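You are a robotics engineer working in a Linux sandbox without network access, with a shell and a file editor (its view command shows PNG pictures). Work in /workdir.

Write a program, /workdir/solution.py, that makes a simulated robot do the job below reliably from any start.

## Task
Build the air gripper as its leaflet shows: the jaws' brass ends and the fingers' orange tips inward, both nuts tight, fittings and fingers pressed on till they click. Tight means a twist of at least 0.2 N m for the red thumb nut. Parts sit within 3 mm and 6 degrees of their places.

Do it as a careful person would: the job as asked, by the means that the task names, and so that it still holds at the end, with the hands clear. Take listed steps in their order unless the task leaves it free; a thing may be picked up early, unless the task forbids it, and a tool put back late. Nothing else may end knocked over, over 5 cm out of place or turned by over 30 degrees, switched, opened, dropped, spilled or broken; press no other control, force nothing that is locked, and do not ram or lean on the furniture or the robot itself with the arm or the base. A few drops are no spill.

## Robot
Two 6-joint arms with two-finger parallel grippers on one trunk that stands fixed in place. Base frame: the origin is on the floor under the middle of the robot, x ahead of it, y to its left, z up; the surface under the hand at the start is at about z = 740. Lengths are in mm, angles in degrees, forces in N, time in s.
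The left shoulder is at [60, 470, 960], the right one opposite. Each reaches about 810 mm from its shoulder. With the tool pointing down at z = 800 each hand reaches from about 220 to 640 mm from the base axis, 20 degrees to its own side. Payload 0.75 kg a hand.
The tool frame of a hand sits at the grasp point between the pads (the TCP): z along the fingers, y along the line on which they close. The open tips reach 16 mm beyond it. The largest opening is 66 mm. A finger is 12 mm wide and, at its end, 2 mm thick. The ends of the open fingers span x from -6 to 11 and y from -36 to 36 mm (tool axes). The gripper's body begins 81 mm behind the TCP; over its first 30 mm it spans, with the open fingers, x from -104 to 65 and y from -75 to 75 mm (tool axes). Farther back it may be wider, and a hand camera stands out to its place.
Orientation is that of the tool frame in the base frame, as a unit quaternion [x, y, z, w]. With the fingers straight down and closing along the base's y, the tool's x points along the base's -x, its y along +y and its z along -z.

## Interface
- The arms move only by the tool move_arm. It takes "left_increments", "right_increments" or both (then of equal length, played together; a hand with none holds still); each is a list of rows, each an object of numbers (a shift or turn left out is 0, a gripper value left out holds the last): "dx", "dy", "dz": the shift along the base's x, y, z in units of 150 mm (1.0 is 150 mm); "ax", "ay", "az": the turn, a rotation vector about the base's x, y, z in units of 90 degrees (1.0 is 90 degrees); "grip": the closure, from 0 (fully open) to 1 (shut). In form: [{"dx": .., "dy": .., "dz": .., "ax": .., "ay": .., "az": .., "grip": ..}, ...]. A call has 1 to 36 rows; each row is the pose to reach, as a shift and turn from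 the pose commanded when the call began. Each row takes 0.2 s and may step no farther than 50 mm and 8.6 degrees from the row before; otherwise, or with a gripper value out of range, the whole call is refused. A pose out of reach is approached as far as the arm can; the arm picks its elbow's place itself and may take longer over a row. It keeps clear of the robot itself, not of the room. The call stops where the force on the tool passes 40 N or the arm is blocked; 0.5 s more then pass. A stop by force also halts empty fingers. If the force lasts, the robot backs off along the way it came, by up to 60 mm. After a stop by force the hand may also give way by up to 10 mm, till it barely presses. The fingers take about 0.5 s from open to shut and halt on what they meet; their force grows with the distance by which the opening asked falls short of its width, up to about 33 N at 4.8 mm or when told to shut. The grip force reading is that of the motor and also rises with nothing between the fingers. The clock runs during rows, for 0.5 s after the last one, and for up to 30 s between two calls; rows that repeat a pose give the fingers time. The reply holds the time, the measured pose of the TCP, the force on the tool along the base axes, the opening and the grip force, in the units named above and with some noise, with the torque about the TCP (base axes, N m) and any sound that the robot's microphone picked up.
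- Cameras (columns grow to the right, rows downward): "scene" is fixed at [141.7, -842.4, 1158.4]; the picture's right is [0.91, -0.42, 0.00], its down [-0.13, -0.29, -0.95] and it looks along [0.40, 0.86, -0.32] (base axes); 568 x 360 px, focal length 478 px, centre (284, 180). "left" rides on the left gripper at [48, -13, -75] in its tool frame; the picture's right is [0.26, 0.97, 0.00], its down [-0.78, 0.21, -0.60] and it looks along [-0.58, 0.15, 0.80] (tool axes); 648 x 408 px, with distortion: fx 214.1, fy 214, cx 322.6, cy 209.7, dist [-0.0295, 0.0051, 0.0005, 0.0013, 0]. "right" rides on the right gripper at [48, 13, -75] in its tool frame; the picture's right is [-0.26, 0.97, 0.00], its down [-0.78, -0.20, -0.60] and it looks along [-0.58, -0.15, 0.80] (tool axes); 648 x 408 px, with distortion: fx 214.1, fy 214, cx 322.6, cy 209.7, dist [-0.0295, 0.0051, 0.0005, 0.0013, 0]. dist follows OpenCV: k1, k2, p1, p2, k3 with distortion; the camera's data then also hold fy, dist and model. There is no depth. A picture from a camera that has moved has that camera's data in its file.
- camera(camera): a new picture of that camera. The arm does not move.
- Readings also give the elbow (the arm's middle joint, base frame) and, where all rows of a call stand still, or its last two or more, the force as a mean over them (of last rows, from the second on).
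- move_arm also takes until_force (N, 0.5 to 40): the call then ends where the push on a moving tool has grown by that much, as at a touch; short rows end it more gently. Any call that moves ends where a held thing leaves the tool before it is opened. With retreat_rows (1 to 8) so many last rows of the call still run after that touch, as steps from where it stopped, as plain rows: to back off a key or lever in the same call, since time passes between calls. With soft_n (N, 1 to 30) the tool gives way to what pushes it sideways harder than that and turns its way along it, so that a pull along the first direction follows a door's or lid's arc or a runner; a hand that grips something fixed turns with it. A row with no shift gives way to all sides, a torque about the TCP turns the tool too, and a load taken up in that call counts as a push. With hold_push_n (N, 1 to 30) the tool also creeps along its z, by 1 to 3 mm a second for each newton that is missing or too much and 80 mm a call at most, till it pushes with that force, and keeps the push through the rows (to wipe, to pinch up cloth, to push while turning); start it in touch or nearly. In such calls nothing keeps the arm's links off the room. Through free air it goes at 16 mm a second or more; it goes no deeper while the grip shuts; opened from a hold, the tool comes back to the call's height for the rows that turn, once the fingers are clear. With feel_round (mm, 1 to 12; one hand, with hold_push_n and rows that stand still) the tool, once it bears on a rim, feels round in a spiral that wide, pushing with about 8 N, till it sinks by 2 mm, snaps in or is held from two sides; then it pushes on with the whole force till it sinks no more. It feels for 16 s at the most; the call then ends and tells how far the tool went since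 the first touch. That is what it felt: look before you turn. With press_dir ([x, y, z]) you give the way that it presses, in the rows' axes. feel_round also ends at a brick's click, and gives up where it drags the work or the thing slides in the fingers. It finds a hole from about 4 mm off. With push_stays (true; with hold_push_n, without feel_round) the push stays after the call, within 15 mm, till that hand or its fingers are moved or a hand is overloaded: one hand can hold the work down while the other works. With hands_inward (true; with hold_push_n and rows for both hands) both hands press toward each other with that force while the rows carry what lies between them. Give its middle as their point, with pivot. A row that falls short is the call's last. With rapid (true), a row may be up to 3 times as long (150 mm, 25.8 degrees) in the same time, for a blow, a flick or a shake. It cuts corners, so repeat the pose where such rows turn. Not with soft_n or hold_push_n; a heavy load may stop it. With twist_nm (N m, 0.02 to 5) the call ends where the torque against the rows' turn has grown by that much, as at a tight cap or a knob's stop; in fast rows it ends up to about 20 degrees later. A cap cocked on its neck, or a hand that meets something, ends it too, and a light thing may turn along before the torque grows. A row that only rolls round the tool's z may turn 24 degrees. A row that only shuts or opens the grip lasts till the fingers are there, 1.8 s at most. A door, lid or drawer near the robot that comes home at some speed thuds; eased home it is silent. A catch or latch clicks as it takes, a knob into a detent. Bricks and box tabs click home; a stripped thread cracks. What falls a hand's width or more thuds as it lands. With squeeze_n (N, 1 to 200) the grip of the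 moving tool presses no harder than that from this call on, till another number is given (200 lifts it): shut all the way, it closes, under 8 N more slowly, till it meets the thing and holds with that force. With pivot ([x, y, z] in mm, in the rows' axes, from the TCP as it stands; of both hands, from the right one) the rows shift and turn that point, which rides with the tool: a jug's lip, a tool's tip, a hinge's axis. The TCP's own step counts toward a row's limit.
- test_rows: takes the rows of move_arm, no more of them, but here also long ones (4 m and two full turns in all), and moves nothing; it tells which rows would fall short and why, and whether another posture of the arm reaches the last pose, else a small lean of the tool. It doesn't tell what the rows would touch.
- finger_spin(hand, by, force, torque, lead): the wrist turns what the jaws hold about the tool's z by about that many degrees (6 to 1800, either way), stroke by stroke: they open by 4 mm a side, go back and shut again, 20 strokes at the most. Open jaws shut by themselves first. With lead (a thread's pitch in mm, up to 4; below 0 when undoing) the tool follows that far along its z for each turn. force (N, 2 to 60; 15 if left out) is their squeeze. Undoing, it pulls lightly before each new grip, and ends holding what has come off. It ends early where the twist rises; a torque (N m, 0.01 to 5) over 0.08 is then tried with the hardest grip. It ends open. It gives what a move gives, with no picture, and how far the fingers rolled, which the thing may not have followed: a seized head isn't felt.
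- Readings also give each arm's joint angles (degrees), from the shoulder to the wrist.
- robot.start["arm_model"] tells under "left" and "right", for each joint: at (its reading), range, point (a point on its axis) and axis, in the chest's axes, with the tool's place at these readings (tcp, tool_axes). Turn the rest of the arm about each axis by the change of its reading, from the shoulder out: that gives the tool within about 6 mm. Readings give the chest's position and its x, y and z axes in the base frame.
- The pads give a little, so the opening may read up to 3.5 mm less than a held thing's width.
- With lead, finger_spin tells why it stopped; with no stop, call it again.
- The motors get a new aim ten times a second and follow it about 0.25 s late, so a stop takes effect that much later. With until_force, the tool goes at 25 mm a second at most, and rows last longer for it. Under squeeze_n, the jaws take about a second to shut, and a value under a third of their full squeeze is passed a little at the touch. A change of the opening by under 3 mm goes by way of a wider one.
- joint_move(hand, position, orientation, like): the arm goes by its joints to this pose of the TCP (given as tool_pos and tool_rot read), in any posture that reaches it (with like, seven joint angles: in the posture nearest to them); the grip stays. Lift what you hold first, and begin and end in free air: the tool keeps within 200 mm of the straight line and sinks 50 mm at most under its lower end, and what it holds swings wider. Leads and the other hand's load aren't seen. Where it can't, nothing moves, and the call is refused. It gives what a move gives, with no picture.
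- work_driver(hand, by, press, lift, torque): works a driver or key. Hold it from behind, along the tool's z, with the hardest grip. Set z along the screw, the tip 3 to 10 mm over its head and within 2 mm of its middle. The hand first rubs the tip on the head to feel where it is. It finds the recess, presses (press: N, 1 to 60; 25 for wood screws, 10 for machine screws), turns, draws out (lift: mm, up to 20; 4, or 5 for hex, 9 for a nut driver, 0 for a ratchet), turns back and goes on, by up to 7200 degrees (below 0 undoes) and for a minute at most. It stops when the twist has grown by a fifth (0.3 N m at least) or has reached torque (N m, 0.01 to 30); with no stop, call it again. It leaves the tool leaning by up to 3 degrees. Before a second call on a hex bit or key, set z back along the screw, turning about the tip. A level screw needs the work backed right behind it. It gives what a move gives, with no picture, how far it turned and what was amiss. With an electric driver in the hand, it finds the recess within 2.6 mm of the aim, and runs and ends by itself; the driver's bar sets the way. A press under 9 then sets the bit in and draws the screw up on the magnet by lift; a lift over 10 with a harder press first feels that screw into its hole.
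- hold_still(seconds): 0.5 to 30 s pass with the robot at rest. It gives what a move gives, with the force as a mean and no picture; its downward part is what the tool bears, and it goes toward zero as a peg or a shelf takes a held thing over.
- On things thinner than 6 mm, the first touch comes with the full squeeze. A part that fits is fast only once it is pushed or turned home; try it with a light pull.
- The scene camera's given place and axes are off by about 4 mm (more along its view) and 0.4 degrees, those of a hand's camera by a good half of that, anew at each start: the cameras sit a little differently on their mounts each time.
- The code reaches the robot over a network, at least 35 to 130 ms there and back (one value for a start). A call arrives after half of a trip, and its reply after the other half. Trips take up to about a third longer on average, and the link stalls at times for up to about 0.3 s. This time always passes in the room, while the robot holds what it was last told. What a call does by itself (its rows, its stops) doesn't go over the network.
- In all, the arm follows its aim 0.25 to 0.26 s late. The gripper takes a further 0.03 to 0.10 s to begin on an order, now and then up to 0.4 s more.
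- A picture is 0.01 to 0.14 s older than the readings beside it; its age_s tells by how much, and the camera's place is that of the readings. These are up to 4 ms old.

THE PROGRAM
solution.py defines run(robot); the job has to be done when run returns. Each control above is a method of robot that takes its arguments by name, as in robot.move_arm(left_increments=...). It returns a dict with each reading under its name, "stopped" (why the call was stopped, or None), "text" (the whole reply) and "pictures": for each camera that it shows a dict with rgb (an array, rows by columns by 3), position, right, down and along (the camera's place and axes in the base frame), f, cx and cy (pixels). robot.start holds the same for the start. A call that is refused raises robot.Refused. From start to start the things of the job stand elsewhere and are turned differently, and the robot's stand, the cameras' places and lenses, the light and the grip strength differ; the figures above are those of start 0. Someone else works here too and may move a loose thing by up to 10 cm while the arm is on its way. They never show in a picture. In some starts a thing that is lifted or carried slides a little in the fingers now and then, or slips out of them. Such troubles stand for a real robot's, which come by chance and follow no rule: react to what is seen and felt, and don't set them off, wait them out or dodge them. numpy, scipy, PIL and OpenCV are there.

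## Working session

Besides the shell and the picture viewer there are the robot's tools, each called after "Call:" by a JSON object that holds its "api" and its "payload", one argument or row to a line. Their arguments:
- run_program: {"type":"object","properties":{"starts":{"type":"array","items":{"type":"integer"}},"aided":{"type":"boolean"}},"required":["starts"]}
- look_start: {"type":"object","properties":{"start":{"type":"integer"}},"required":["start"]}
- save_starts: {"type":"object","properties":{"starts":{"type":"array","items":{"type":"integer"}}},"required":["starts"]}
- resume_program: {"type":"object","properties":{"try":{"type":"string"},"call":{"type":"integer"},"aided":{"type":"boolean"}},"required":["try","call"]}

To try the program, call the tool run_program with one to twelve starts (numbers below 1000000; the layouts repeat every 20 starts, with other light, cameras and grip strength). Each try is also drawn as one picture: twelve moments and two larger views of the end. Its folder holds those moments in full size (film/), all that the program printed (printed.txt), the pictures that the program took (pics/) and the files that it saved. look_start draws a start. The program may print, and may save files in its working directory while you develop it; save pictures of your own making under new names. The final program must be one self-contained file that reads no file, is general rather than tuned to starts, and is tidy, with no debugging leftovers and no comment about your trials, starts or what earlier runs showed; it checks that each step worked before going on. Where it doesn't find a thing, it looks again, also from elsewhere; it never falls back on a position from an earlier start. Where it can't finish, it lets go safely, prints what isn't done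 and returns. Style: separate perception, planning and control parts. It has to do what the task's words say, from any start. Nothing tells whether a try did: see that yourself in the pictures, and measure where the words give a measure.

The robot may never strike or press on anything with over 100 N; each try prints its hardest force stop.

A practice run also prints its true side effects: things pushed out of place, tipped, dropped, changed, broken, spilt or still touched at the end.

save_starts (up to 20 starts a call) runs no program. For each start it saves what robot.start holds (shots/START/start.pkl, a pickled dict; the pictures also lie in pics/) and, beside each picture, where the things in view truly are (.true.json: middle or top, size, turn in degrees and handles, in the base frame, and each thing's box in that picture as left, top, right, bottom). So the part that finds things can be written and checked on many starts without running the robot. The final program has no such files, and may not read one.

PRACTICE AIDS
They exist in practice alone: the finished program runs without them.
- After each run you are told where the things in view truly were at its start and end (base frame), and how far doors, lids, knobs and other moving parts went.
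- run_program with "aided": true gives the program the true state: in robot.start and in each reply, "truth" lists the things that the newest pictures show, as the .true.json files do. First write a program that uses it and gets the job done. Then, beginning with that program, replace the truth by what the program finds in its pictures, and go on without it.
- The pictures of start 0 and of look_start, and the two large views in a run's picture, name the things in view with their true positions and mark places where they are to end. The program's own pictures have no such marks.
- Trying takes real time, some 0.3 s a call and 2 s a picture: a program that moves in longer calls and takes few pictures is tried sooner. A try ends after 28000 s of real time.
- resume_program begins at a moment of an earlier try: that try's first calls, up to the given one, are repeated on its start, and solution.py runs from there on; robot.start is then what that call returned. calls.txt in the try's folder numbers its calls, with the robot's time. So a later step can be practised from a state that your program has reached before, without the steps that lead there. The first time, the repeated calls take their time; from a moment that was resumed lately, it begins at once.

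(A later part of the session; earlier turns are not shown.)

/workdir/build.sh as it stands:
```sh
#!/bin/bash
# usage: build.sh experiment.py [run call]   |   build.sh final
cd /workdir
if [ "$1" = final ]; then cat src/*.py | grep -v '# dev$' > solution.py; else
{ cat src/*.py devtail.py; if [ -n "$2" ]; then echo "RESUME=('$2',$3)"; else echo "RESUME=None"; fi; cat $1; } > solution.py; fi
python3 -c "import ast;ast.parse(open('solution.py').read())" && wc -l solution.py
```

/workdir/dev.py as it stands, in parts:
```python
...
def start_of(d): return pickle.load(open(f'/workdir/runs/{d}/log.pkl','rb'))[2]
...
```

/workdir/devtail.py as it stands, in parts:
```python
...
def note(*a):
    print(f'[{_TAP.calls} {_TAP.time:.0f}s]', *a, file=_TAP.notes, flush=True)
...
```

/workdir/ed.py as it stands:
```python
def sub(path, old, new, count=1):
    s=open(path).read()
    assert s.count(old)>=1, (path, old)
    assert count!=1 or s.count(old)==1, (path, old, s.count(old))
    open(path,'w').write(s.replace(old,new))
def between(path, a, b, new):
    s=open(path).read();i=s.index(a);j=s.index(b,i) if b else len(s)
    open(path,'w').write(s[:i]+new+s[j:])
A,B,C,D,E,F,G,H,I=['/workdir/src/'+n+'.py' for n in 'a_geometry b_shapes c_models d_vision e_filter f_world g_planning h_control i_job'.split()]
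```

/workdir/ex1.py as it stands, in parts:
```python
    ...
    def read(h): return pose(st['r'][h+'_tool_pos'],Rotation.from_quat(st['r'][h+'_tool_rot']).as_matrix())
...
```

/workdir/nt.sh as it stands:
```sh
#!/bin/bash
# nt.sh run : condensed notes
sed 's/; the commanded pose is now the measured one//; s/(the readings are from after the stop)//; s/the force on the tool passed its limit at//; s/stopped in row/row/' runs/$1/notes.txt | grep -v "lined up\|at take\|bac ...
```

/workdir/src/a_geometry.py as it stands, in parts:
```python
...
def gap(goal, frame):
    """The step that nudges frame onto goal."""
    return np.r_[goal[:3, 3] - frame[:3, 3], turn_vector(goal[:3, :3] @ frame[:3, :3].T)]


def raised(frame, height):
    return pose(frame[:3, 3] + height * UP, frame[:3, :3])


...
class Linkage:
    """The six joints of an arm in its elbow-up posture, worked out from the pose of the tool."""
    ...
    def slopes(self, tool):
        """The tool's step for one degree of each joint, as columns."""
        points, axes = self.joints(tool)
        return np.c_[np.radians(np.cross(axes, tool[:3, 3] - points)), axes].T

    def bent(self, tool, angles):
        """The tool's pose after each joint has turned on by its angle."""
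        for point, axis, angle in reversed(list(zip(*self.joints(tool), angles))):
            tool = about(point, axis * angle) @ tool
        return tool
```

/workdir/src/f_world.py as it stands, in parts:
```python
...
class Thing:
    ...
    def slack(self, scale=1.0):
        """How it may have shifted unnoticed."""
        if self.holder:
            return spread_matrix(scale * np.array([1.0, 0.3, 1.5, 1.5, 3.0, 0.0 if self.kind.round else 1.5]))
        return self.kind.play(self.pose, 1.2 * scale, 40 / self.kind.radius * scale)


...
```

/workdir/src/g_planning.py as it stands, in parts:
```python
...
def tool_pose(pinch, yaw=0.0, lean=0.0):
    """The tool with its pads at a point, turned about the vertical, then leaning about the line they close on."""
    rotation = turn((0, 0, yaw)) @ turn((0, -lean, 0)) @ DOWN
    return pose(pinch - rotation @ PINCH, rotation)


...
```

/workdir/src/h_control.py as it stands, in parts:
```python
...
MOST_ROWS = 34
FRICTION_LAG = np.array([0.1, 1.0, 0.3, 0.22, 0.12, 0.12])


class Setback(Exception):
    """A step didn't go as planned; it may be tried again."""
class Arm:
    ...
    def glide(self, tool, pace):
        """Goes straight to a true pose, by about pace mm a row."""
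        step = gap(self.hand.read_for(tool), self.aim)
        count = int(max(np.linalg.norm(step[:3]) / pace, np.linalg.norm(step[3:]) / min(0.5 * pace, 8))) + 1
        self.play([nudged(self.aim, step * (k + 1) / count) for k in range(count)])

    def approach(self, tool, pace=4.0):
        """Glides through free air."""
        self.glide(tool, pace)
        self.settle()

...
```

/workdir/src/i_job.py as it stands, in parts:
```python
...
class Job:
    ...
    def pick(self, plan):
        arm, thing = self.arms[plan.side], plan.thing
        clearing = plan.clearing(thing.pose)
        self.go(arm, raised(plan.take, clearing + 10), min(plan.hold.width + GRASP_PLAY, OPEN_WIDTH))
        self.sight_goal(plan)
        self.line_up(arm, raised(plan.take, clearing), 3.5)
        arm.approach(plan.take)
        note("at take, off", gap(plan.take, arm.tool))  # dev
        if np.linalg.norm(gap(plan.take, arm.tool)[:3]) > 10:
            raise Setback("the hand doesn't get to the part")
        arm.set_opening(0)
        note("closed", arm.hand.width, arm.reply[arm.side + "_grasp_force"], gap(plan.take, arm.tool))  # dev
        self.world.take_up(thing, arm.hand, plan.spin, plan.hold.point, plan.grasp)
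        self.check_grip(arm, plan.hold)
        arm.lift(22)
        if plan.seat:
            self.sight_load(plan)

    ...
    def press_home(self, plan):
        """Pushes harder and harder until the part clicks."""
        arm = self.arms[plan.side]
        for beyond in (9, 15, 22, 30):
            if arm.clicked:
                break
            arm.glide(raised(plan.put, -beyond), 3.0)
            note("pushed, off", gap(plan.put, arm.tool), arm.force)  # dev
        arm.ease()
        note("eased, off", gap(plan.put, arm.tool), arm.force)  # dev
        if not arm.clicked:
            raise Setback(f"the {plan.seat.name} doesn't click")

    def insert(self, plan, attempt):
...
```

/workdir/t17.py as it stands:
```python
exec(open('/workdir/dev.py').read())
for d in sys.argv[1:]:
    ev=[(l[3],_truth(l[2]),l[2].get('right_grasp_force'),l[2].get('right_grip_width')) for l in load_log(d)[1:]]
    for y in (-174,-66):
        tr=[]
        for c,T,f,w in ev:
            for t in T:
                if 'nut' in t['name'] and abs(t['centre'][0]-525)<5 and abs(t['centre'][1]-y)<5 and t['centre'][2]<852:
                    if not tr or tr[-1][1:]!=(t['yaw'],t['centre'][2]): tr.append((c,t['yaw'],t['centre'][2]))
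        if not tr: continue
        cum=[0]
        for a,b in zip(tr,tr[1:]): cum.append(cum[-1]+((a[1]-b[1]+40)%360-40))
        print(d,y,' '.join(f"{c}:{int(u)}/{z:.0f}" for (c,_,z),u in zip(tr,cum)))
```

```bash
cd /workdir && for r in 019_start47 019_start49 019_start56 019_start44; do echo == $r; grep -E "wrenched|RESISTS|TIGHT" runs/$r/notes.txt | cut -c1-190; done
```

```text
== 019_start47
[378 841s] turned 52 RESISTS height 0.2 twist -0.04 [4.9 2.4 1.8] 24.7 [ -1.5  -1.7  -4.6   0.9   0.2 -52.3] (79, 832.0)
[385 848s] wrenched 0.26 0.28 0.35 0.42 0.52 [-14.5  -9.1 -12.1] 23.4 [ 1.   0.8  3.1  1.1 -0.3 -7.4] (63, 832.0)
[399 861s] wrenched 0.07 0.13 0.19 0.26 0.25 0.21 0.33 0.16 0.28 0.28 0.39 0.55 [-10.   -5.3  -5.5] 23.6 [ 6.6  1.1  1.5  1.1 -1.1 -3.5] (58, 832.0)
[413 875s] wrenched 0.07 0.02 0.08 0.35 0.41 0.43 0.45 0.32 0.38 0.32 0.04 0.13 [-16.3  -9.1   4.8] 24.2 [ 2.8  0.2 -2.5  1.8 -0.3 -1.6] (57, 832.0)
[428 889s] wrenched 0.13 0.09 0.04 0.22 0.42 0.42 0.34 0.22 0.42 0.28 0.30 0.42 [-12.   -6.7   6.9] 24.2 [ 5.2  0.5 -2.8  1.7 -0.8 -2.8] (55, 832.0)
[430 892s] TIGHT 4 0.03 (55, 832.0)
[494 1119s] turned 75 RESISTS height 0.2 twist -0.07 [7.9 8.1 6.8] 24.5 [  1.    1.    0.4   3.   -0.9 -21.2] (90, 832.0)
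[509 1134s] wrenched 0.15 0.13 0.08 -0.05 0.11 0.20 0.29 0.27 0.17 0.12 0.06 -0.00 [-11.3 -11.1   2.5] 24.4 [ 0.5 -0.1 -1.7  1.4  0.7 -0.4] (86, 832.0)
[524 1149s] wrenched 0.17 0.09 0.08 0.05 -0.01 0.08 0.24 0.26 0.20 0.17 0.07 0.07 [-13.3 -12.7  -0.3] 24.5 [-0.3 -0.5  0.6  1.9  0.4 -0.5] (85, 832.0)
[538 1163s] wrenched 0.18 0.19 0.10 0.06 -0.02 0.03 0.21 0.33 0.19 0.21 0.14 0.05 [-13.1 -10.6  -0.5] 25.0 [-0.1 -0.3 -0.7  1.9  0.6 -0.5] (83, 832.0)
[552 1176s] wrenched 0.26 0.24 0.16 0.11 0.03 -0.02 0.11 0.22 0.23 0.20 0.17 0.06 [-12.7 -11.1   0.6] 24.6 [-0.3 -0.4 -0.9  1.8  0.5 -0.9] (82, 832.0)
[554 1179s] TIGHT 4 -0.09 (82, 832.0)
== 019_start49
[336 711s] turned 56 RESISTS height 0.2 twist -0.2 [2.9 3.  1.7] 24.5 [ -2.5  -1.7  -4.9   1.8   0.6 -47.6] (40, 832.0)
[351 725s] wrenched 0.23 0.29 0.32 0.32 0.25 0.18 0.14 0.09 0.01 0.12 0.21 0.39 [-5.6 -3.2 -5.3] 24.3 [ 1.   0.2 -4.1  1.2  0.2 -1.8] (31, 832.0)
[365 739s] wrenched 0.06 0.02 0.08 0.29 0.33 0.37 0.27 0.17 0.22 0.07 0.12 0.26 [-6.1 -4.2  4.5] 24.0 [ 2.6  0.5 -0.4  1.1 -0.5 -1.7] (29, 832.0)
[380 754s] wrenched 0.11 0.02 0.10 0.17 0.28 0.23 0.20 0.10 0.14 0.02 0.07 0.21 [-5.7 -2.8  1.4] 24.3 [ 0.2  0.2 -2.1  0.9  0.4 -1.6] (28, 832.0)
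[385 760s] wrenched 0.39 0.44 0.57 [  4.2   1.5 -14.9] 23.1 [ 0.4  0.7  2.6  0.7  0.2 -7.3] (20, 832.0)
[400 774s] wrenched 0.21 0.13 0.12 0.05 0.05 0.21 0.29 0.30 0.27 0.17 0.08 0.05 [1.8 0.4 1.8] 24.1 [-1.4 -0.4  0.9  1.3  0.5 -0.5] (19, 832.0)
[415 788s] wrenched 0.23 0.12 0.12 0.12 0.03 0.11 0.33 0.40 0.31 0.22 0.31 0.20 [-8.5 -5.3  7.4] 24.1 [ 3.9  0.4 -1.2  1.7 -0.3 -1.6] (18, 832.0)
[417 791s] TIGHT 4 0.05 (18, 832.0)
[479 1015s] turned 2 RESISTS height 0.0 twist -0.08 [-11.1  -8.9  -4.8] 24.9 [ -1.6   0.2  -0.1   0.7   0.2 -46.3] (62, 832.0)
[494 1029s] wrenched 0.18 0.13 0.04 0.04 0.15 0.23 0.26 0.28 0.21 0.15 0.06 0.03 [-11.1 -10.9   1.6] 24.7 [-0.4  0.  -2.3  1.4  0.9 -0.2] (56, 832.0)
[508 1042s] wrenched 0.19 0.15 0.15 0.07 0.01 0.11 0.15 0.27 0.20 0.13 0.12 0.03 [-11.  -12.4   0.3] 24.7 [-0.2 -0.1 -0.3  1.8  0.5 -0.8] (55, 832.0)
[522 1056s] wrenched 0.24 0.16 0.14 0.14 0.02 0.02 0.11 0.22 0.22 0.19 0.16 0.11 [-10.5 -11.1  -0.8] 24.7 [-0.4 -0.2 -0.4  2.1  0.3 -1. ] (53, 832.0)
[536 1070s] wrenched 0.28 0.26 0.18 0.05 0.08 -0.05 0.08 0.21 0.27 0.19 0.15 0.08 [-10.7 -10.9   1.6] 25.0 [-1.1 -0.4 -0.5  1.9  0.4 -1. ] (52, 832.0)
[538 1072s] TIGHT 4 -0.12 (52, 832.0)
== 019_start56
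[333 698s] turned 64 RESISTS height 0.2 twist -0.16 [1.7 1.1 0.1] 24.4 [ -2.   -1.4  -4.7   1.7   0.1 -40.4] (32, 832.0)
[347 711s] wrenched 0.01 0.04 0.19 0.29 0.32 0.33 0.40 0.43 0.40 0.22 0.29 0.25 [-8.4 -5.5  0.5] 24.1 [ 4.3  0.5  1.   2.  -0.9 -2.4] (19, 832.0)
[361 724s] wrenched 0.26 0.20 0.12 0.10 0.06 0.23 0.32 0.27 0.27 0.32 0.26 0.15 [-3.6 -1.4 -5. ] 23.8 [ 4.9  0.5  0.1  1.4 -0.4 -0.8] (17, 832.0)
[375 738s] wrenched 0.30 0.25 0.23 0.14 0.02 0.07 0.26 0.34 0.39 0.35 0.16 0.36 [-2.9 -1.2  6.9] 24.1 [ 3.2  0.3  0.2  1.9 -0.4 -3. ] (16, 832.0)
[378 742s] wrenched 0.57 [ 12.8   6.5 -10.1] 22.6 [ 0.7  1.4  4.2  0.2 -0.2 -7.2] (14, 832.0)
[380 745s] TIGHT 4 0.04 (14, 832.0)
[439 960s] turned 98 RESISTS height 0.4 twist -0.02 [5.5 6.7 5.2] 25.0 [ -0.8   1.2  -0.2   2.9  -1.3 -29.9] (58, 832.0)
[454 974s] wrenched 0.23 0.20 0.15 0.06 0.04 0.10 0.22 0.31 0.25 0.15 0.13 0.07 [-10.7 -11.1   1.6] 24.7 [ 0.  -0.3 -0.8  1.5  0.9 -0.4] (54, 832.0)
[468 987s] wrenched 0.26 0.25 0.18 0.10 0.03 -0.02 0.14 0.27 0.25 0.18 0.16 0.09 [-13.6 -11.7   1. ] 25.0 [-0.2 -0.4  0.9  1.9  0.2 -1.2] (52, 832.0)
[482 1000s] wrenched 0.28 0.27 0.17 0.11 0.08 -0.00 0.09 0.17 0.34 0.22 0.15 0.14 [-12.5 -12.2  -0.6] 24.8 [ 0.5 -0.3  0.3  1.9  0.7 -1.4] (51, 832.0)
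[496 1014s] wrenched 0.26 0.28 0.21 0.17 0.08 0.03 0.05 0.13 0.25 0.33 0.19 0.18 [-12.4 -12.5   0. ] 25.0 [ 0.4 -0.2 -0.1  2.1  0.7 -1.1] (49, 832.0)
[498 1016s] TIGHT 4 -0.1 (49, 832.0)
== 019_start44
[270 608s] turned 66 RESISTS height 0.2 twist -0.14 [11.   6.8  4.2] 24.1 [ -1.9  -1.   -4.4   1.2  -0.2 -37.8] (90, 832.0)
[285 622s] wrenched 0.02 0.07 0.21 0.28 0.38 0.43 0.35 0.30 0.23 0.16 0.00 0.19 [-12.5  -7.7  -0.4] 24.0 [ 1.5  0.2 -5.5  0.9  0.7 -1. ] (83, 832.0)
[299 636s] wrenched 0.16 0.16 0.06 0.16 0.23 0.31 0.30 0.26 0.19 0.40 0.49 0.48 [10.6  6.6  7. ] 23.0 [-2.  -0.2  3.2  0.4  0.1 -2.6] (77, 832.0)
[304 647s] wrenched 0.38 0.60 [-21.7 -14.5   4. ] 22.7 [ 2.4  3.7  3.3  1.1 -0.7 -3.6] (74, 832.0)
[307 651s] wrenched 0.61 [22.9 12.7 -7. ] 22.7 [-0.7 -1.   2.5 -0.2  0.5 -8. ] (73, 832.0)
[309 654s] TIGHT 4 0.04 (73, 832.0)
[369 881s] turned 104 RESISTS height 0.4 twist -0.22 [6.8 9.7 4.5] 24.2 [-0.6  0.2  0.3  3.5 -0.8 -7.9] (99, 832.0)
[384 896s] wrenched 0.06 0.04 0.12 0.31 0.32 0.34 0.31 0.30 0.36 0.22 0.24 0.33 [-21.6 -20.1   6.1] 24.0 [ 5.4  1.5  0.5  2.6 -0.5 -2.3] (91, 832.0)
[398 909s] wrenched 0.14 0.09 0.07 0.00 0.14 0.27 0.28 0.27 0.10 0.11 0.03 0.05 [-12.6 -11.2   0.1] 24.4 [-0.8 -0.3  0.5  1.5  0.5 -1. ] (90, 832.0)
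[412 923s] wrenched 0.24 0.15 0.06 0.01 0.13 0.22 0.34 0.23 0.18 0.09 0.06 0.02 [-10.1 -10.   -0.1] 24.4 [-0.  -0.1  0.5  1.7  0.3 -0.9] (90, 832.0)
[426 936s] wrenched 0.23 0.16 0.07 0.00 0.05 0.27 0.35 0.35 0.26 0.16 0.23 0.25 [-19.9 -19.2   3.8] 24.0 [ 4.9  1.4  1.3  2.7 -0.3 -1.9] (88, 832.0)
[428 940s] TIGHT 4 -0.12 (88, 832.0)
```

```bash
cd /workdir && cp -r src old/src_019 && cat > /tmp/e1.py <<'E'
import sys; sys.path.insert(0,'/workdir')
from ed import *
sub(H,'''FRICTION_LAG = np.array([0.1, 1.0, 0.3, 0.22, 0.12, 0.12])
''','''FRICTION_LAG = np.array([0.1, 1.0, 0.3, 0.22, 0.12, 0.12])
JOINT_GIVE = np.array([1.0, 1.0, 1.0, 3.0, 3.0, 3.0])
''')
sub(H,'''    def approach(self, tool, pace=4.0):''','''    def press(self, tool, depth):
        """Orders a pose that far below where the tool is held up, such that the soft joints push it straight down."""
        rises = self.hand.linkage.slopes(tool)[2]
        angles = JOINT_GIVE * rises
        self.glide(self.hand.linkage.bent(tool, -depth * angles / (rises @ angles)), 3.0)

    def approach(self, tool, pace=4.0):''')
sub(I,'''            arm.glide(raised(plan.put, -beyond), 3.0)
''','''            arm.press(plan.put, beyond)
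''')
sub(I,'''        arm.approach(plan.take)
        note("at take, off", gap(plan.take, arm.tool))  # dev
        if np.linalg.norm(gap(plan.take, arm.tool)[:3]) > 10:
            raise Setback("the hand doesn't get to the part")
''','''        for tolerance in (3.0, 10.0):
            arm.approach(plan.take)
            note("at take, off", gap(plan.take, arm.tool))  # dev
            if np.linalg.norm(gap(plan.take, arm.tool)[:3]) < tolerance:
                break
        else:
            raise Setback("the hand doesn't get to the part")
''')
E
python3 /tmp/e1.py && cat > /tmp/t.py <<'E'
exec(open('/workdir/dev.py').read())
st=start_of('019_start47');lk=Linkage(st,'right')
for spot,yaw,lean in (((482,-95,800),-120,0),((482,-95,800),-114,24),((525,-104,856),-90,12),((525,-104,856),-90,0),((525,-138,856),90,-8)):
    T=tool_pose(spot,yaw,lean);r=lk.slopes(T)[2];a=np.array([1,1,1,3,3,3.])*r
    print(spot,yaw,lean,lk.slack(T).round(),gap(lk.bent(T,-15*a/(r@a)),T),(-15*a/(r@a)).round(2))
E
python3 /tmp/t.py; cat ex.py; cat nt2.sh
```

```text
(482, -95, 800) -120 0 42.0 [ -4.8  -4.2 -14.9  -1.2   1.4   0. ] [-0.   1.2  0.6 -0.   0.  -0. ]
(482, -95, 800) -114 24 -37.0 [ -2.8  -2.1 -15.   -0.8   1.    0.1] [-0.   1.2  0.6  0.2 -0.5 -0. ]
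(525, -104, 856) -90 12 -21.0 [ -2.7  -1.6 -15.   -0.9   1.3   0. ] [-0.   1.1  0.6  0.2 -0.2  0. ]
(525, -104, 856) -90 0 6.0 [ -3.1  -2.4 -14.9  -1.1   1.4   0. ] [-0.   1.2  0.6 -0.   0.  -0. ]
(525, -138, 856) 90 -8 6.0 [ -3.2  -1.9 -14.9  -0.9   1.4   0. ] [-0.   1.2  0.6  0.1 -0.1 -0. ]
def _experiment(job, plan):
    try:
        job.build()
    except (Unfinished, Setback, job.robot.Refused) as trouble:
        note('NOT FINISHED', repr(trouble)); print('NOT FINISHED', trouble)
    job.withdraw()
#!/bin/bash
# nt2.sh run : only the unusual
./nt.sh $1 | awk '/sunk to/{hold=$0; next} /STIRRED|pushed/{if (hold!="") print hold; hold=""; print; next} /SETBACK|LOST|FOUND|!!|NEW PLACE|TIGHT|Trace|Error|END|NOT FIN|RESISTS/{print; next} /PLAN/{sub(/ yaw.*\) | yaw.* seat /," ");p=p $0 "; "} /SEATED/{print p $NF; p=""}' | grep -v "heard: snap\|dowel\|steel shaft\|torque grew" | sed 's/PLAN //g; s/ right lean/ r/g; s/ left lean/ l/g' | cut -c1-170
python3 t17.py $1 | awk '{print $2, $NF}' | tr '\n' ' '; echo
```

```bash
cd /workdir && ./build.sh ex.py
```

```text
2327 solution.py
```

Call:
{"api": "run_program", "payload": {
  "starts": [201,207,209,213,202,206,208,210]
}}

```text
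start 201: the program ran to its end; ended at 1112 s after 537 calls; force stops 0; side effects: none; picture: runs/020_start201/film.png
truly, at the start (base frame, mm): gripper piston middle [487.0, 112.0, 773.0], turned 88.0 degrees; jaw guide middle [395.0, -315.0, 748.0], turned -56.0 degrees; blue cover plate middle [535.0, -372.0, 754.0], turned -84.0 degrees; sliding jaw middle [624.0, -133.0, 755.0], turned 93.0 degrees; yellow sensor middle [369.0, 171.0, 766.0], turned 88.0 degrees; sliding jaw middle [604.0, -301.0, 755.0], turned -66.0 degrees; yellow sensor middle [429.0, 169.0, 766.0], turned 88.0 degrees; gripper finger middle [677.0, -223.0, 766.0], turned -88.0 degrees; air fitting middle [367.0, 116.0, 761.0], turned 88.0 degrees; red thumb nut middle [366.0, 61.0, 769.0], turned 88.0 degrees; gripper finger middle [743.0, -336.0, 766.0], turned 94.0 degrees; air fitting middle [427.0, 114.0, 761.0], turned 88.0 degrees; red thumb nut middle [425.0, 59.0, 769.0], turned 88.0 degrees; steel shaft middle [480.0, -659.0, 760.0], turned -90.0 degrees; kit board middle [427.0, 114.0, 752.0], turned -92.0 degrees; steel shaft middle [480.0, -627.0, 760.0], turned -90.0 degrees
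truly, at the end (base frame, mm): gripper piston middle [525.0, -120.0, 795.0], turned 58.0 degrees; jaw guide middle [524.0, -120.0, 806.0], turned 90.0 degrees; blue cover plate middle [525.0, -120.0, 816.0], turned -90.0 degrees; sliding jaw middle [524.0, -101.0, 817.0], turned 90.0 degrees; sliding jaw middle [525.0, -142.0, 817.0], turned -90.0 degrees; yellow sensor middle [525.0, -202.0, 788.0], turned 75.0 degrees; gripper finger middle [524.0, -103.0, 846.0], turned 89.0 degrees; air fitting middle [482.0, -95.0, 787.0], turned 62.0 degrees; red thumb nut middle [525.0, -174.0, 832.0], turned 29.0 degrees; gripper finger middle [525.0, -139.0, 846.0], turned -90.0 degrees; air fitting middle [482.0, -145.0, 787.0], turned 28.0 degrees; red thumb nut middle [525.0, -66.0, 832.0], turned 39.0 degrees; plate rest middle [535.0, -372.0, 746.0], turned -84.0 degrees; steel shaft middle [480.0, -531.0, 760.0], turned -90.0 degrees; kit board middle [427.0, 113.0, 752.0], turned -92.0 degrees; steel shaft middle [480.0, -563.0, 760.0], turned -90.0 degrees

start 207: the program ran to its end; ended at 1212 s after 652 calls; force stops 0; side effects: none; picture: runs/020_start207/film.png
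truly, at the start (base frame, mm): gripper piston middle [507.0, 142.0, 773.0], turned 111.0 degrees; jaw guide middle [383.0, -272.0, 748.0], turned -85.0 degrees; blue cover plate middle [508.0, -316.0, 754.0], turned -65.0 degrees; sliding jaw middle [619.0, -197.0, 755.0], turned 82.0 degrees; yellow sensor middle [375.0, 150.0, 766.0], turned 111.0 degrees; sliding jaw middle [657.0, -204.0, 755.0], turned -121.0 degrees; yellow sensor middle [431.0, 172.0, 766.0], turned 111.0 degrees; gripper finger middle [654.0, -150.0, 766.0], turned -77.0 degrees; air fitting middle [394.0, 99.0, 761.0], turned 111.0 degrees; red thumb nut middle [414.0, 48.0, 769.0], turned 111.0 degrees; gripper finger middle [683.0, -259.0, 766.0], turned 84.0 degrees; air fitting middle [450.0, 120.0, 761.0], turned 111.0 degrees; red thumb nut middle [470.0, 69.0, 769.0], turned 111.0 degrees; kit board middle [450.0, 120.0, 752.0], turned -69.0 degrees; steel shaft middle [480.0, -659.0, 760.0], turned -90.0 degrees; steel shaft middle [480.0, -627.0, 760.0], turned -90.0 degrees
truly, at the end (base frame, mm): gripper piston middle [525.0, -120.0, 795.0], turned 60.0 degrees; jaw guide middle [525.0, -120.0, 806.0], turned -90.0 degrees; blue cover plate middle [524.0, -120.0, 816.0], turned 90.0 degrees; sliding jaw middle [525.0, -99.0, 817.0], turned 89.0 degrees; yellow sensor middle [525.0, -38.0, 788.0], turned 105.0 degrees; gripper finger middle [525.0, -102.0, 846.0], turned 89.0 degrees; air fitting middle [482.0, -95.0, 787.0], turned 75.0 degrees; red thumb nut middle [525.0, -174.0, 832.0], turned 55.0 degrees; gripper finger middle [524.0, -139.0, 846.0], turned -90.0 degrees; air fitting middle [482.0, -145.0, 787.0], turned 44.0 degrees; red thumb nut middle [525.0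, -66.0, 832.0], turned 84.0 degrees; plate rest middle [508.0, -316.0, 746.0], turned -65.0 degrees; steel shaft middle [480.0, -531.0, 760.0], turned -90.0 degrees; kit board middle [449.0, 119.0, 752.0], turned -68.0 degrees; steel shaft middle [480.0, -563.0, 760.0], turned -90.0 degrees; steel shaft middle [480.0, -595.0, 760.0], turned -90.0 degrees
Trying again: the finger catches on its way in.
Trying again: the finger catches on its way in.

start 209: the program ran to its end; ended at 1104 s after 554 calls; force stops 0; side effects: none; picture: runs/020_start209/film.png
truly, at the start (base frame, mm): gripper piston middle [569.0, 101.0, 773.0], turned 83.0 degrees; jaw guide middle [367.0, -245.0, 748.0], turned -75.0 degrees; blue cover plate middle [508.0, -365.0, 754.0], turned -78.0 degrees; sliding jaw middle [683.0, -170.0, 755.0], turned 106.0 degrees; yellow sensor middle [457.0, 171.0, 766.0], turned 83.0 degrees; sliding jaw middle [590.0, -339.0, 755.0], turned -80.0 degrees; yellow sensor middle [516.0, 163.0, 766.0], turned 83.0 degrees; gripper finger middle [619.0, -131.0, 766.0], turned -79.0 degrees; air fitting middle [450.0, 116.0, 761.0], turned 83.0 degrees; red thumb nut middle [443.0, 62.0, 769.0], turned 83.0 degrees; gripper finger middle [571.0, -268.0, 766.0], turned 95.0 degrees; air fitting middle [509.0, 109.0, 761.0], turned 83.0 degrees; red thumb nut middle [503.0, 54.0, 769.0], turned 83.0 degrees; kit board middle [509.0, 109.0, 752.0], turned -97.0 degrees; plate rest middle [508.0, -365.0, 746.0], turned -78.0 degrees
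truly, at the end (base frame, mm): jaw guide middle [524.0, -120.0, 806.0], turned -90.0 degrees; blue cover plate middle [525.0, -121.0, 816.0], turned -90.0 degrees; yellow sensor middle [525.0, -202.0, 788.0], turned 77.0 degrees; gripper finger middle [524.0, -139.0, 846.0], turned -91.0 degrees; air fitting middle [482.0, -95.0, 787.0], turned 15.0 degrees; red thumb nut middle [525.0, -174.0, 832.0], turned 26.0 degrees; gripper finger middle [524.0, -104.0, 846.0], turned 90.0 degrees; air fitting middle [482.0, -145.0, 787.0], turned 17.0 degrees; red thumb nut middle [525.0, -66.0, 832.0], turned 12.0 degrees; plate rest middle [507.0, -365.0, 746.0], turned -78.0 degrees; steel shaft middle [480.0, -531.0, 760.0], turned -90.0 degrees; steel shaft middle [480.0, -563.0, 760.0], turned -90.0 degrees; steel shaft middle [480.0, -595.0, 760.0], turned -90.0 degrees; shaft cradle middle [480.0, -595.0, 749.0], turned -90.0 degrees; kit board middle [511.0, 111.0, 752.0], turned -98.0 degrees; steel shaft middle [480.0, -627.0, 760.0], turned -90.0 degrees

start 213: the program ran to its end; ended at 1153 s after 545 calls; force stops 0; side effects: none; picture: runs/020_start213/film.png
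truly, at the start (base frame, mm): gripper piston middle [491.0, 94.0, 773.0], turned 105.0 degrees; jaw guide middle [387.0, -245.0, 748.0], turned -103.0 degrees; blue cover plate middle [535.0, -352.0, 754.0], turned -92.0 degrees; sliding jaw middle [609.0, -263.0, 755.0], turned 86.0 degrees; yellow sensor middle [361.0, 117.0, 766.0], turned 105.0 degrees; sliding jaw middle [620.0, -367.0, 755.0], turned -99.0 degrees; yellow sensor middle [419.0, 133.0, 766.0], turned 105.0 degrees; gripper finger middle [630.0, -187.0, 766.0], turned -93.0 degrees; air fitting middle [375.0, 64.0, 761.0], turned 105.0 degrees; red thumb nut middle [389.0, 11.0, 769.0], turned 105.0 degrees; gripper finger middle [650.0, -257.0, 766.0], turned 117.0 degrees; air fitting middle [433.0, 79.0, 761.0], turned 105.0 degrees; red thumb nut middle [447.0, 26.0, 769.0], turned 105.0 degrees; kit board middle [433.0, 79.0, 752.0], turned -75.0 degrees; plate rest middle [535.0, -352.0, 746.0], turned -92.0 degrees
truly, at the end (base frame, mm): gripper piston middle [525.0, -120.0, 795.0], turned 59.0 degrees; jaw guide middle [525.0, -120.0, 806.0], turned -90.0 degrees; blue cover plate middle [525.0, -120.0, 816.0], turned -90.0 degrees; yellow sensor middle [525.0, -38.0, 788.0], turned 135.0 degrees; sliding jaw middle [525.0, -141.0, 817.0], turned -91.0 degrees; gripper finger middle [525.0, -103.0, 846.0], turned 90.0 degrees; air fitting middle [482.0, -95.0, 787.0], turned 75.0 degrees; red thumb nut middle [525.0, -174.0, 832.0], turned 43.0 degrees; gripper finger middle [525.0, -138.0, 846.0], turned -91.0 degrees; air fitting middle [482.0, -145.0, 787.0], turned 45.0 degrees; red thumb nut middle [525.0, -66.0, 832.0], turned 72.0 degrees; plate rest middle [536.0,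 -352.0, 746.0], turned -92.0 degrees; steel shaft middle [480.0, -531.0, 760.0], turned -90.0 degrees; steel shaft middle [480.0, -563.0, 760.0], turned -90.0 degrees; kit board middle [432.0, 77.0, 752.0], turned -75.0 degrees; steel shaft middle [480.0, -595.0, 760.0], turned -90.0 degrees
Trying again: the cover catches on its way in.
Trying again: the cover catches on its way in.

start 202: the program ran to its end; ended at 997 s after 508 calls; force stops 0; side effects: none; picture: runs/020_start202/film.png
truly, at the start (base frame, mm): gripper piston middle [487.0, 100.0, 773.0], turned 123.0 degrees; jaw guide middle [377.0, -335.0, 748.0], turned -122.0 degrees; blue cover plate middle [524.0, -309.0, 754.0], turned -86.0 degrees; sliding jaw middle [656.0, -170.0, 755.0], turned 105.0 degrees; yellow sensor middle [357.0, 80.0, 766.0], turned 123.0 degrees; sliding jaw middle [600.0, -383.0, 755.0], turned -123.0 degrees; yellow sensor middle [407.0, 113.0, 766.0], turned 123.0 degrees; gripper finger middle [602.0, -258.0, 766.0], turned -104.0 degrees; air fitting middle [387.0, 34.0, 761.0], turned 123.0 degrees; red thumb nut middle [417.0, -12.0, 769.0], turned 123.0 degrees; gripper finger middle [554.0, -412.0, 766.0], turned 99.0 degrees; air fitting middle [437.0, 67.0, 761.0], turned 123.0 degrees; red thumb nut middle [467.0, 21.0, 769.0], turned 123.0 degrees; kit board middle [437.0, 67.0, 752.0], turned -57.0 degrees; plate rest middle [524.0, -309.0, 746.0], turned -86.0 degrees; steel shaft middle [480.0, -531.0, 760.0], turned -90.0 degrees
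truly, at the end (base frame, mm): gripper piston middle [525.0, -121.0, 795.0], turned 77.0 degrees; jaw guide middle [524.0, -120.0, 806.0], turned -90.0 degrees; blue cover plate middle [525.0, -120.0, 816.0], turned -90.0 degrees; sliding jaw middle [524.0, -101.0, 817.0], turned 90.0 degrees; sliding jaw middle [524.0, -142.0, 817.0], turned -90.0 degrees; yellow sensor middle [525.0, -202.0, 788.0], turned 120.0 degrees; gripper finger middle [524.0, -139.0, 846.0], turned -91.0 degrees; air fitting middle [482.0, -95.0, 787.0], turned 77.0 degrees; red thumb nut middle [525.0, -174.0, 832.0], turned 70.0 degrees; gripper finger middle [524.0, -104.0, 846.0], turned 89.0 degrees; air fitting middle [482.0, -145.0, 787.0], turned 105.0 degrees; red thumb nut middle [525.0, -66.0, 832.0], turned 87.0 degrees; plate rest middle [523.0, -309.0, 746.0], turned -85.0 degrees; steel shaft middle [480.0, -531.0, 760.0], turned -90.0 degrees; steel shaft middle [480.0, -563.0, 760.0], turned -90.0 degrees; kit board middle [438.0, 67.0, 752.0], turned -57.0 degrees

start 206: the program ran to its end; ended at 1241 s after 553 calls; force stops 0; side effects: none; picture: runs/020_start206/film.png
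truly, at the start (base frame, mm): gripper piston middle [478.0, 134.0, 773.0], turned 118.0 degrees; jaw guide middle [445.0, -294.0, 748.0], turned -80.0 degrees; blue cover plate middle [547.0, -340.0, 754.0], turned -114.0 degrees; sliding jaw middle [670.0, -209.0, 755.0], turned 111.0 degrees; yellow sensor middle [346.0, 127.0, 766.0], turned 118.0 degrees; sliding jaw middle [632.0, -264.0, 755.0], turned -100.0 degrees; yellow sensor middle [399.0, 155.0, 766.0], turned 118.0 degrees; gripper finger middle [678.0, -274.0, 766.0], turned -87.0 degrees; air fitting middle [372.0, 78.0, 761.0], turned 118.0 degrees; red thumb nut middle [397.0, 30.0, 769.0], turned 118.0 degrees; gripper finger middle [650.0, -361.0, 766.0], turned 92.0 degrees; air fitting middle [425.0, 106.0, 761.0], turned 118.0 degrees; red thumb nut middle [450.0, 58.0, 769.0], turned 118.0 degrees; kit board middle [425.0, 106.0, 752.0], turned -62.0 degrees; plate rest middle [547.0, -340.0, 746.0], turned -114.0 degrees
truly, at the end (base frame, mm): gripper piston middle [525.0, -121.0, 796.0], turned 78.0 degrees; jaw guide middle [524.0, -120.0, 806.0], turned -90.0 degrees; blue cover plate middle [525.0, -119.0, 816.0], turned -90.0 degrees; yellow sensor middle [525.0, -202.0, 788.0], turned 124.0 degrees; gripper finger middle [525.0, -139.0, 846.0], turned -90.0 degrees; air fitting middle [482.0, -95.0, 787.0], turned 89.0 degrees; red thumb nut middle [525.0, -174.0, 832.0], turned 65.0 degrees; gripper finger middle [525.0, -104.0, 846.0], turned 89.0 degrees; air fitting middle [482.0, -145.0, 787.0], turned 61.0 degrees; red thumb nut middle [525.0, -66.0, 832.0], turned 74.0 degrees; plate rest middle [548.0, -340.0, 746.0], turned -114.0 degrees; kit board middle [425.0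, 105.0, 752.0], turned -62.0 degrees; steel shaft middle [480.0, -563.0, 760.0], turned -90.0 degrees; steel shaft middle [480.0, -595.0, 760.0], turned -90.0 degrees; shaft cradle middle [480.0, -595.0, 749.0], turned -90.0 degrees; steel shaft middle [480.0, -627.0, 760.0], turned -90.0 degrees
Trying again: the jaw catches on its way in.
Trying again: the jaw catches on its way in.
Trying again: the jaw catches on its way in.

start 208: the program ran to its end; ended at 1165 s after 566 calls; force stops 0; side effects: none; picture: runs/020_start208/film.png
truly, at the start (base frame, mm): gripper piston middle [452.0, 74.0, 773.0], turned 75.0 degrees; jaw guide middle [358.0, -314.0, 748.0], turned -99.0 degrees; blue cover plate middle [462.0, -309.0, 754.0], turned -108.0 degrees; sliding jaw middle [576.0, -330.0, 755.0], turned 129.0 degrees; yellow sensor middle [351.0, 159.0, 766.0], turned 75.0 degrees; sliding jaw middle [541.0, -278.0, 755.0], turned -85.0 degrees; yellow sensor middle [409.0, 143.0, 766.0], turned 75.0 degrees; gripper finger middle [591.0, -271.0, 766.0], turned -127.0 degrees; air fitting middle [336.0, 106.0, 761.0], turned 75.0 degrees; red thumb nut middle [322.0, 53.0, 769.0], turned 75.0 degrees; gripper finger middle [686.0, -332.0, 766.0], turned 89.0 degrees; air fitting middle [394.0, 90.0, 761.0], turned 75.0 degrees; red thumb nut middle [380.0, 37.0, 769.0], turned 75.0 degrees; kit board middle [394.0, 90.0, 752.0], turned -105.0 degrees; plate rest middle [462.0, -309.0, 746.0], turned -108.0 degrees
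truly, at the end (base frame, mm): gripper piston middle [525.0, -121.0, 795.0], turned 32.0 degrees; jaw guide middle [524.0, -120.0, 806.0], turned -90.0 degrees; blue cover plate middle [525.0, -120.0, 816.0], turned -90.0 degrees; sliding jaw middle [525.0, -101.0, 817.0], turned 90.0 degrees; sliding jaw middle [524.0, -142.0, 817.0], turned -90.0 degrees; yellow sensor middle [525.0, -202.0, 788.0], turned 75.0 degrees; gripper finger middle [525.0, -103.0, 846.0], turned 89.0 degrees; air fitting middle [482.0, -95.0, 787.0], turned 44.0 degrees; red thumb nut middle [525.0, -174.0, 832.0], turned 13.0 degrees; gripper finger middle [524.0, -139.0, 846.0], turned -91.0 degrees; air fitting middle [482.0, -145.0, 787.0], turned 45.0 degrees; red thumb nut middle [525.0, -66.0, 832.0], turned 27.0 degrees; plate rest middle [462.0, -309.0, 746.0], turned -108.0 degrees; steel shaft middle [480.0, -531.0, 760.0], turned -90.0 degrees; kit board middle [395.0, 90.0, 752.0], turned -105.0 degrees; steel shaft middle [480.0, -563.0, 760.0], turned -90.0 degrees
Trying again: the sensor catches on its way in.
Trying again: the sensor catches on its way in.
Trying again: the sensor catches on its way in.
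Trying again: the sensor catches on its way in.
Trying again: the finger catches on its way in.

start 210: the program ran to its end; ended at 998 s after 484 calls; force stops 0; side effects: none; picture: runs/020_start210/film.png
truly, at the start (base frame, mm): gripper piston middle [475.0, 65.0, 773.0], turned 89.0 degrees; jaw guide middle [402.0, -219.0, 748.0], turned -78.0 degrees; blue cover plate middle [524.0, -325.0, 754.0], turned -114.0 degrees; sliding jaw middle [609.0, -255.0, 755.0], turned 103.0 degrees; yellow sensor middle [356.0, 121.0, 766.0], turned 89.0 degrees; sliding jaw middle [604.0, -340.0, 755.0], turned -84.0 degrees; yellow sensor middle [416.0, 121.0, 766.0], turned 89.0 degrees; gripper finger middle [695.0, -224.0, 766.0], turned -91.0 degrees; air fitting middle [355.0, 66.0, 761.0], turned 89.0 degrees; red thumb nut middle [355.0, 11.0, 769.0], turned 89.0 degrees; gripper finger middle [656.0, -322.0, 766.0], turned 122.0 degrees; air fitting middle [415.0, 66.0, 761.0], turned 89.0 degrees; red thumb nut middle [415.0, 11.0, 769.0], turned 89.0 degrees; plate rest middle [524.0, -325.0, 746.0], turned -114.0 degrees; kit board middle [415.0, 66.0, 752.0], turned -91.0 degrees; steel shaft middle [480.0, -531.0, 760.0], turned -90.0 degrees
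truly, at the end (base frame, mm): gripper piston middle [525.0, -120.0, 795.0], turned 41.0 degrees; jaw guide middle [524.0, -120.0, 806.0], turned -90.0 degrees; blue cover plate middle [525.0, -120.0, 816.0], turned -90.0 degrees; yellow sensor middle [525.0, -38.0, 788.0], turned 123.0 degrees; sliding jaw middle [524.0, -142.0, 817.0], turned -90.0 degrees; yellow sensor middle [525.0, -202.0, 788.0], turned 89.0 degrees; gripper finger middle [525.0, -104.0, 846.0], turned 89.0 degrees; air fitting middle [482.0, -95.0, 787.0], turned 60.0 degrees; red thumb nut middle [525.0, -174.0, 832.0], turned 38.0 degrees; gripper finger middle [524.0, -139.0, 846.0], turned -90.0 degrees; air fitting middle [482.0, -145.0, 787.0], turned 61.0 degrees; red thumb nut middle [525.0, -66.0, 832.0], turned 35.0 degrees; plate rest middle [524.0, -324.0, 746.0], turned -114.0 degrees; steel shaft middle [480.0, -531.0, 760.0], turned -90.0 degrees; steel shaft middle [480.0, -563.0, 760.0], turned -90.0 degrees; kit board middle [413.0, 67.0, 752.0], turned -91.0 degrees
```

```bash
cd /workdir; cat nt.sh; for r in runs/020*; do echo == $r; grep -E "SETBACK|LOST|FOUND|pop|thud|TIGHT|END|Trace|NOT FIN" $r/notes.txt | cut -c1-120; done; ls runs/020_start208 runs/020_start208/film | head -40
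```

```text
#!/bin/bash
# nt.sh run : condensed notes
sed 's/; the commanded pose is now the measured one//; s/(the readings are from after the stop)//; s/the force on the tool passed its limit at//; s/stopped in row/row/' runs/$1/notes.txt | grep -v "lined up\|at take\|back \[\|WORLD\| look "
== runs/020_start201
[361 715s] TIGHT 4 0.03 
[473 986s] TIGHT 4 -0.05 
[537 1112s] END real 1587 cpu 178
== runs/020_start202
[344 653s] TIGHT 4 0.03 
[467 929s] TIGHT 4 -0.13 
[508 997s] END real 1486 cpu 161
== runs/020_start206
[230 495s] SETBACK in deliver the jaw catches on its way in
[238 508s] SETBACK in deliver the jaw catches on its way in
[246 520s] SETBACK in deliver the jaw catches on its way in
[368 827s] TIGHT 4 0.03 
[488 1115s] TIGHT 4 -0.12 
[553 1240s] END real 1846 cpu 244
== runs/020_start207
[436 783s] TIGHT 4 0.03 
[585 1090s] TIGHT 4 -0.07 
[600 1120s] SETBACK in deliver the finger catches on its way in
[608 1134s] SETBACK in deliver the finger catches on its way in
[652 1212s] END real 1837 cpu 190
== runs/020_start208
[81 154s] SETBACK in deliver the sensor catches on its way in
[90 171s] SETBACK in deliver the sensor catches on its way in
[100 187s] SETBACK in deliver the sensor catches on its way in
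[123 240s] SETBACK in deliver the sensor catches on its way in
[370 736s] TIGHT 4 0.04 
[494 1025s] TIGHT 4 -0.13 
[554 1146s] SETBACK in deliver the finger catches on its way in
[566 1164s] END real 1684 cpu 184
== runs/020_start209
[382 738s] TIGHT 4 0.04 
[514 1036s] TIGHT 4 -0.11 
[554 1104s] END real 1584 cpu 182
== runs/020_start210
[310 624s] TIGHT 4 0.02 
[431 901s] TIGHT 4 -0.12 
[484 998s] END real 1456 cpu 166
== runs/020_start213
[239 478s] SETBACK in deliver the cover catches on its way in
[248 491s] SETBACK in deliver the cover catches on its way in
[371 768s] TIGHT 4 0.04 
[493 1058s] TIGHT 4 -0.13 
[545 1153s] END real 1736 cpu 228
runs/020_start208:
calls.txt
film
film.png
log.pkl
notes.txt
pics
printed.txt
solution.py
views.pkl

runs/020_start208/film:
00_0s.png
01_47s.png
02_80s.png
03_140s.png
04_199s.png
05_280s.png
06_392s.png
07_545s.png
08_718s.png
09_893s.png
10_1048s.png
11_1165s.png
```

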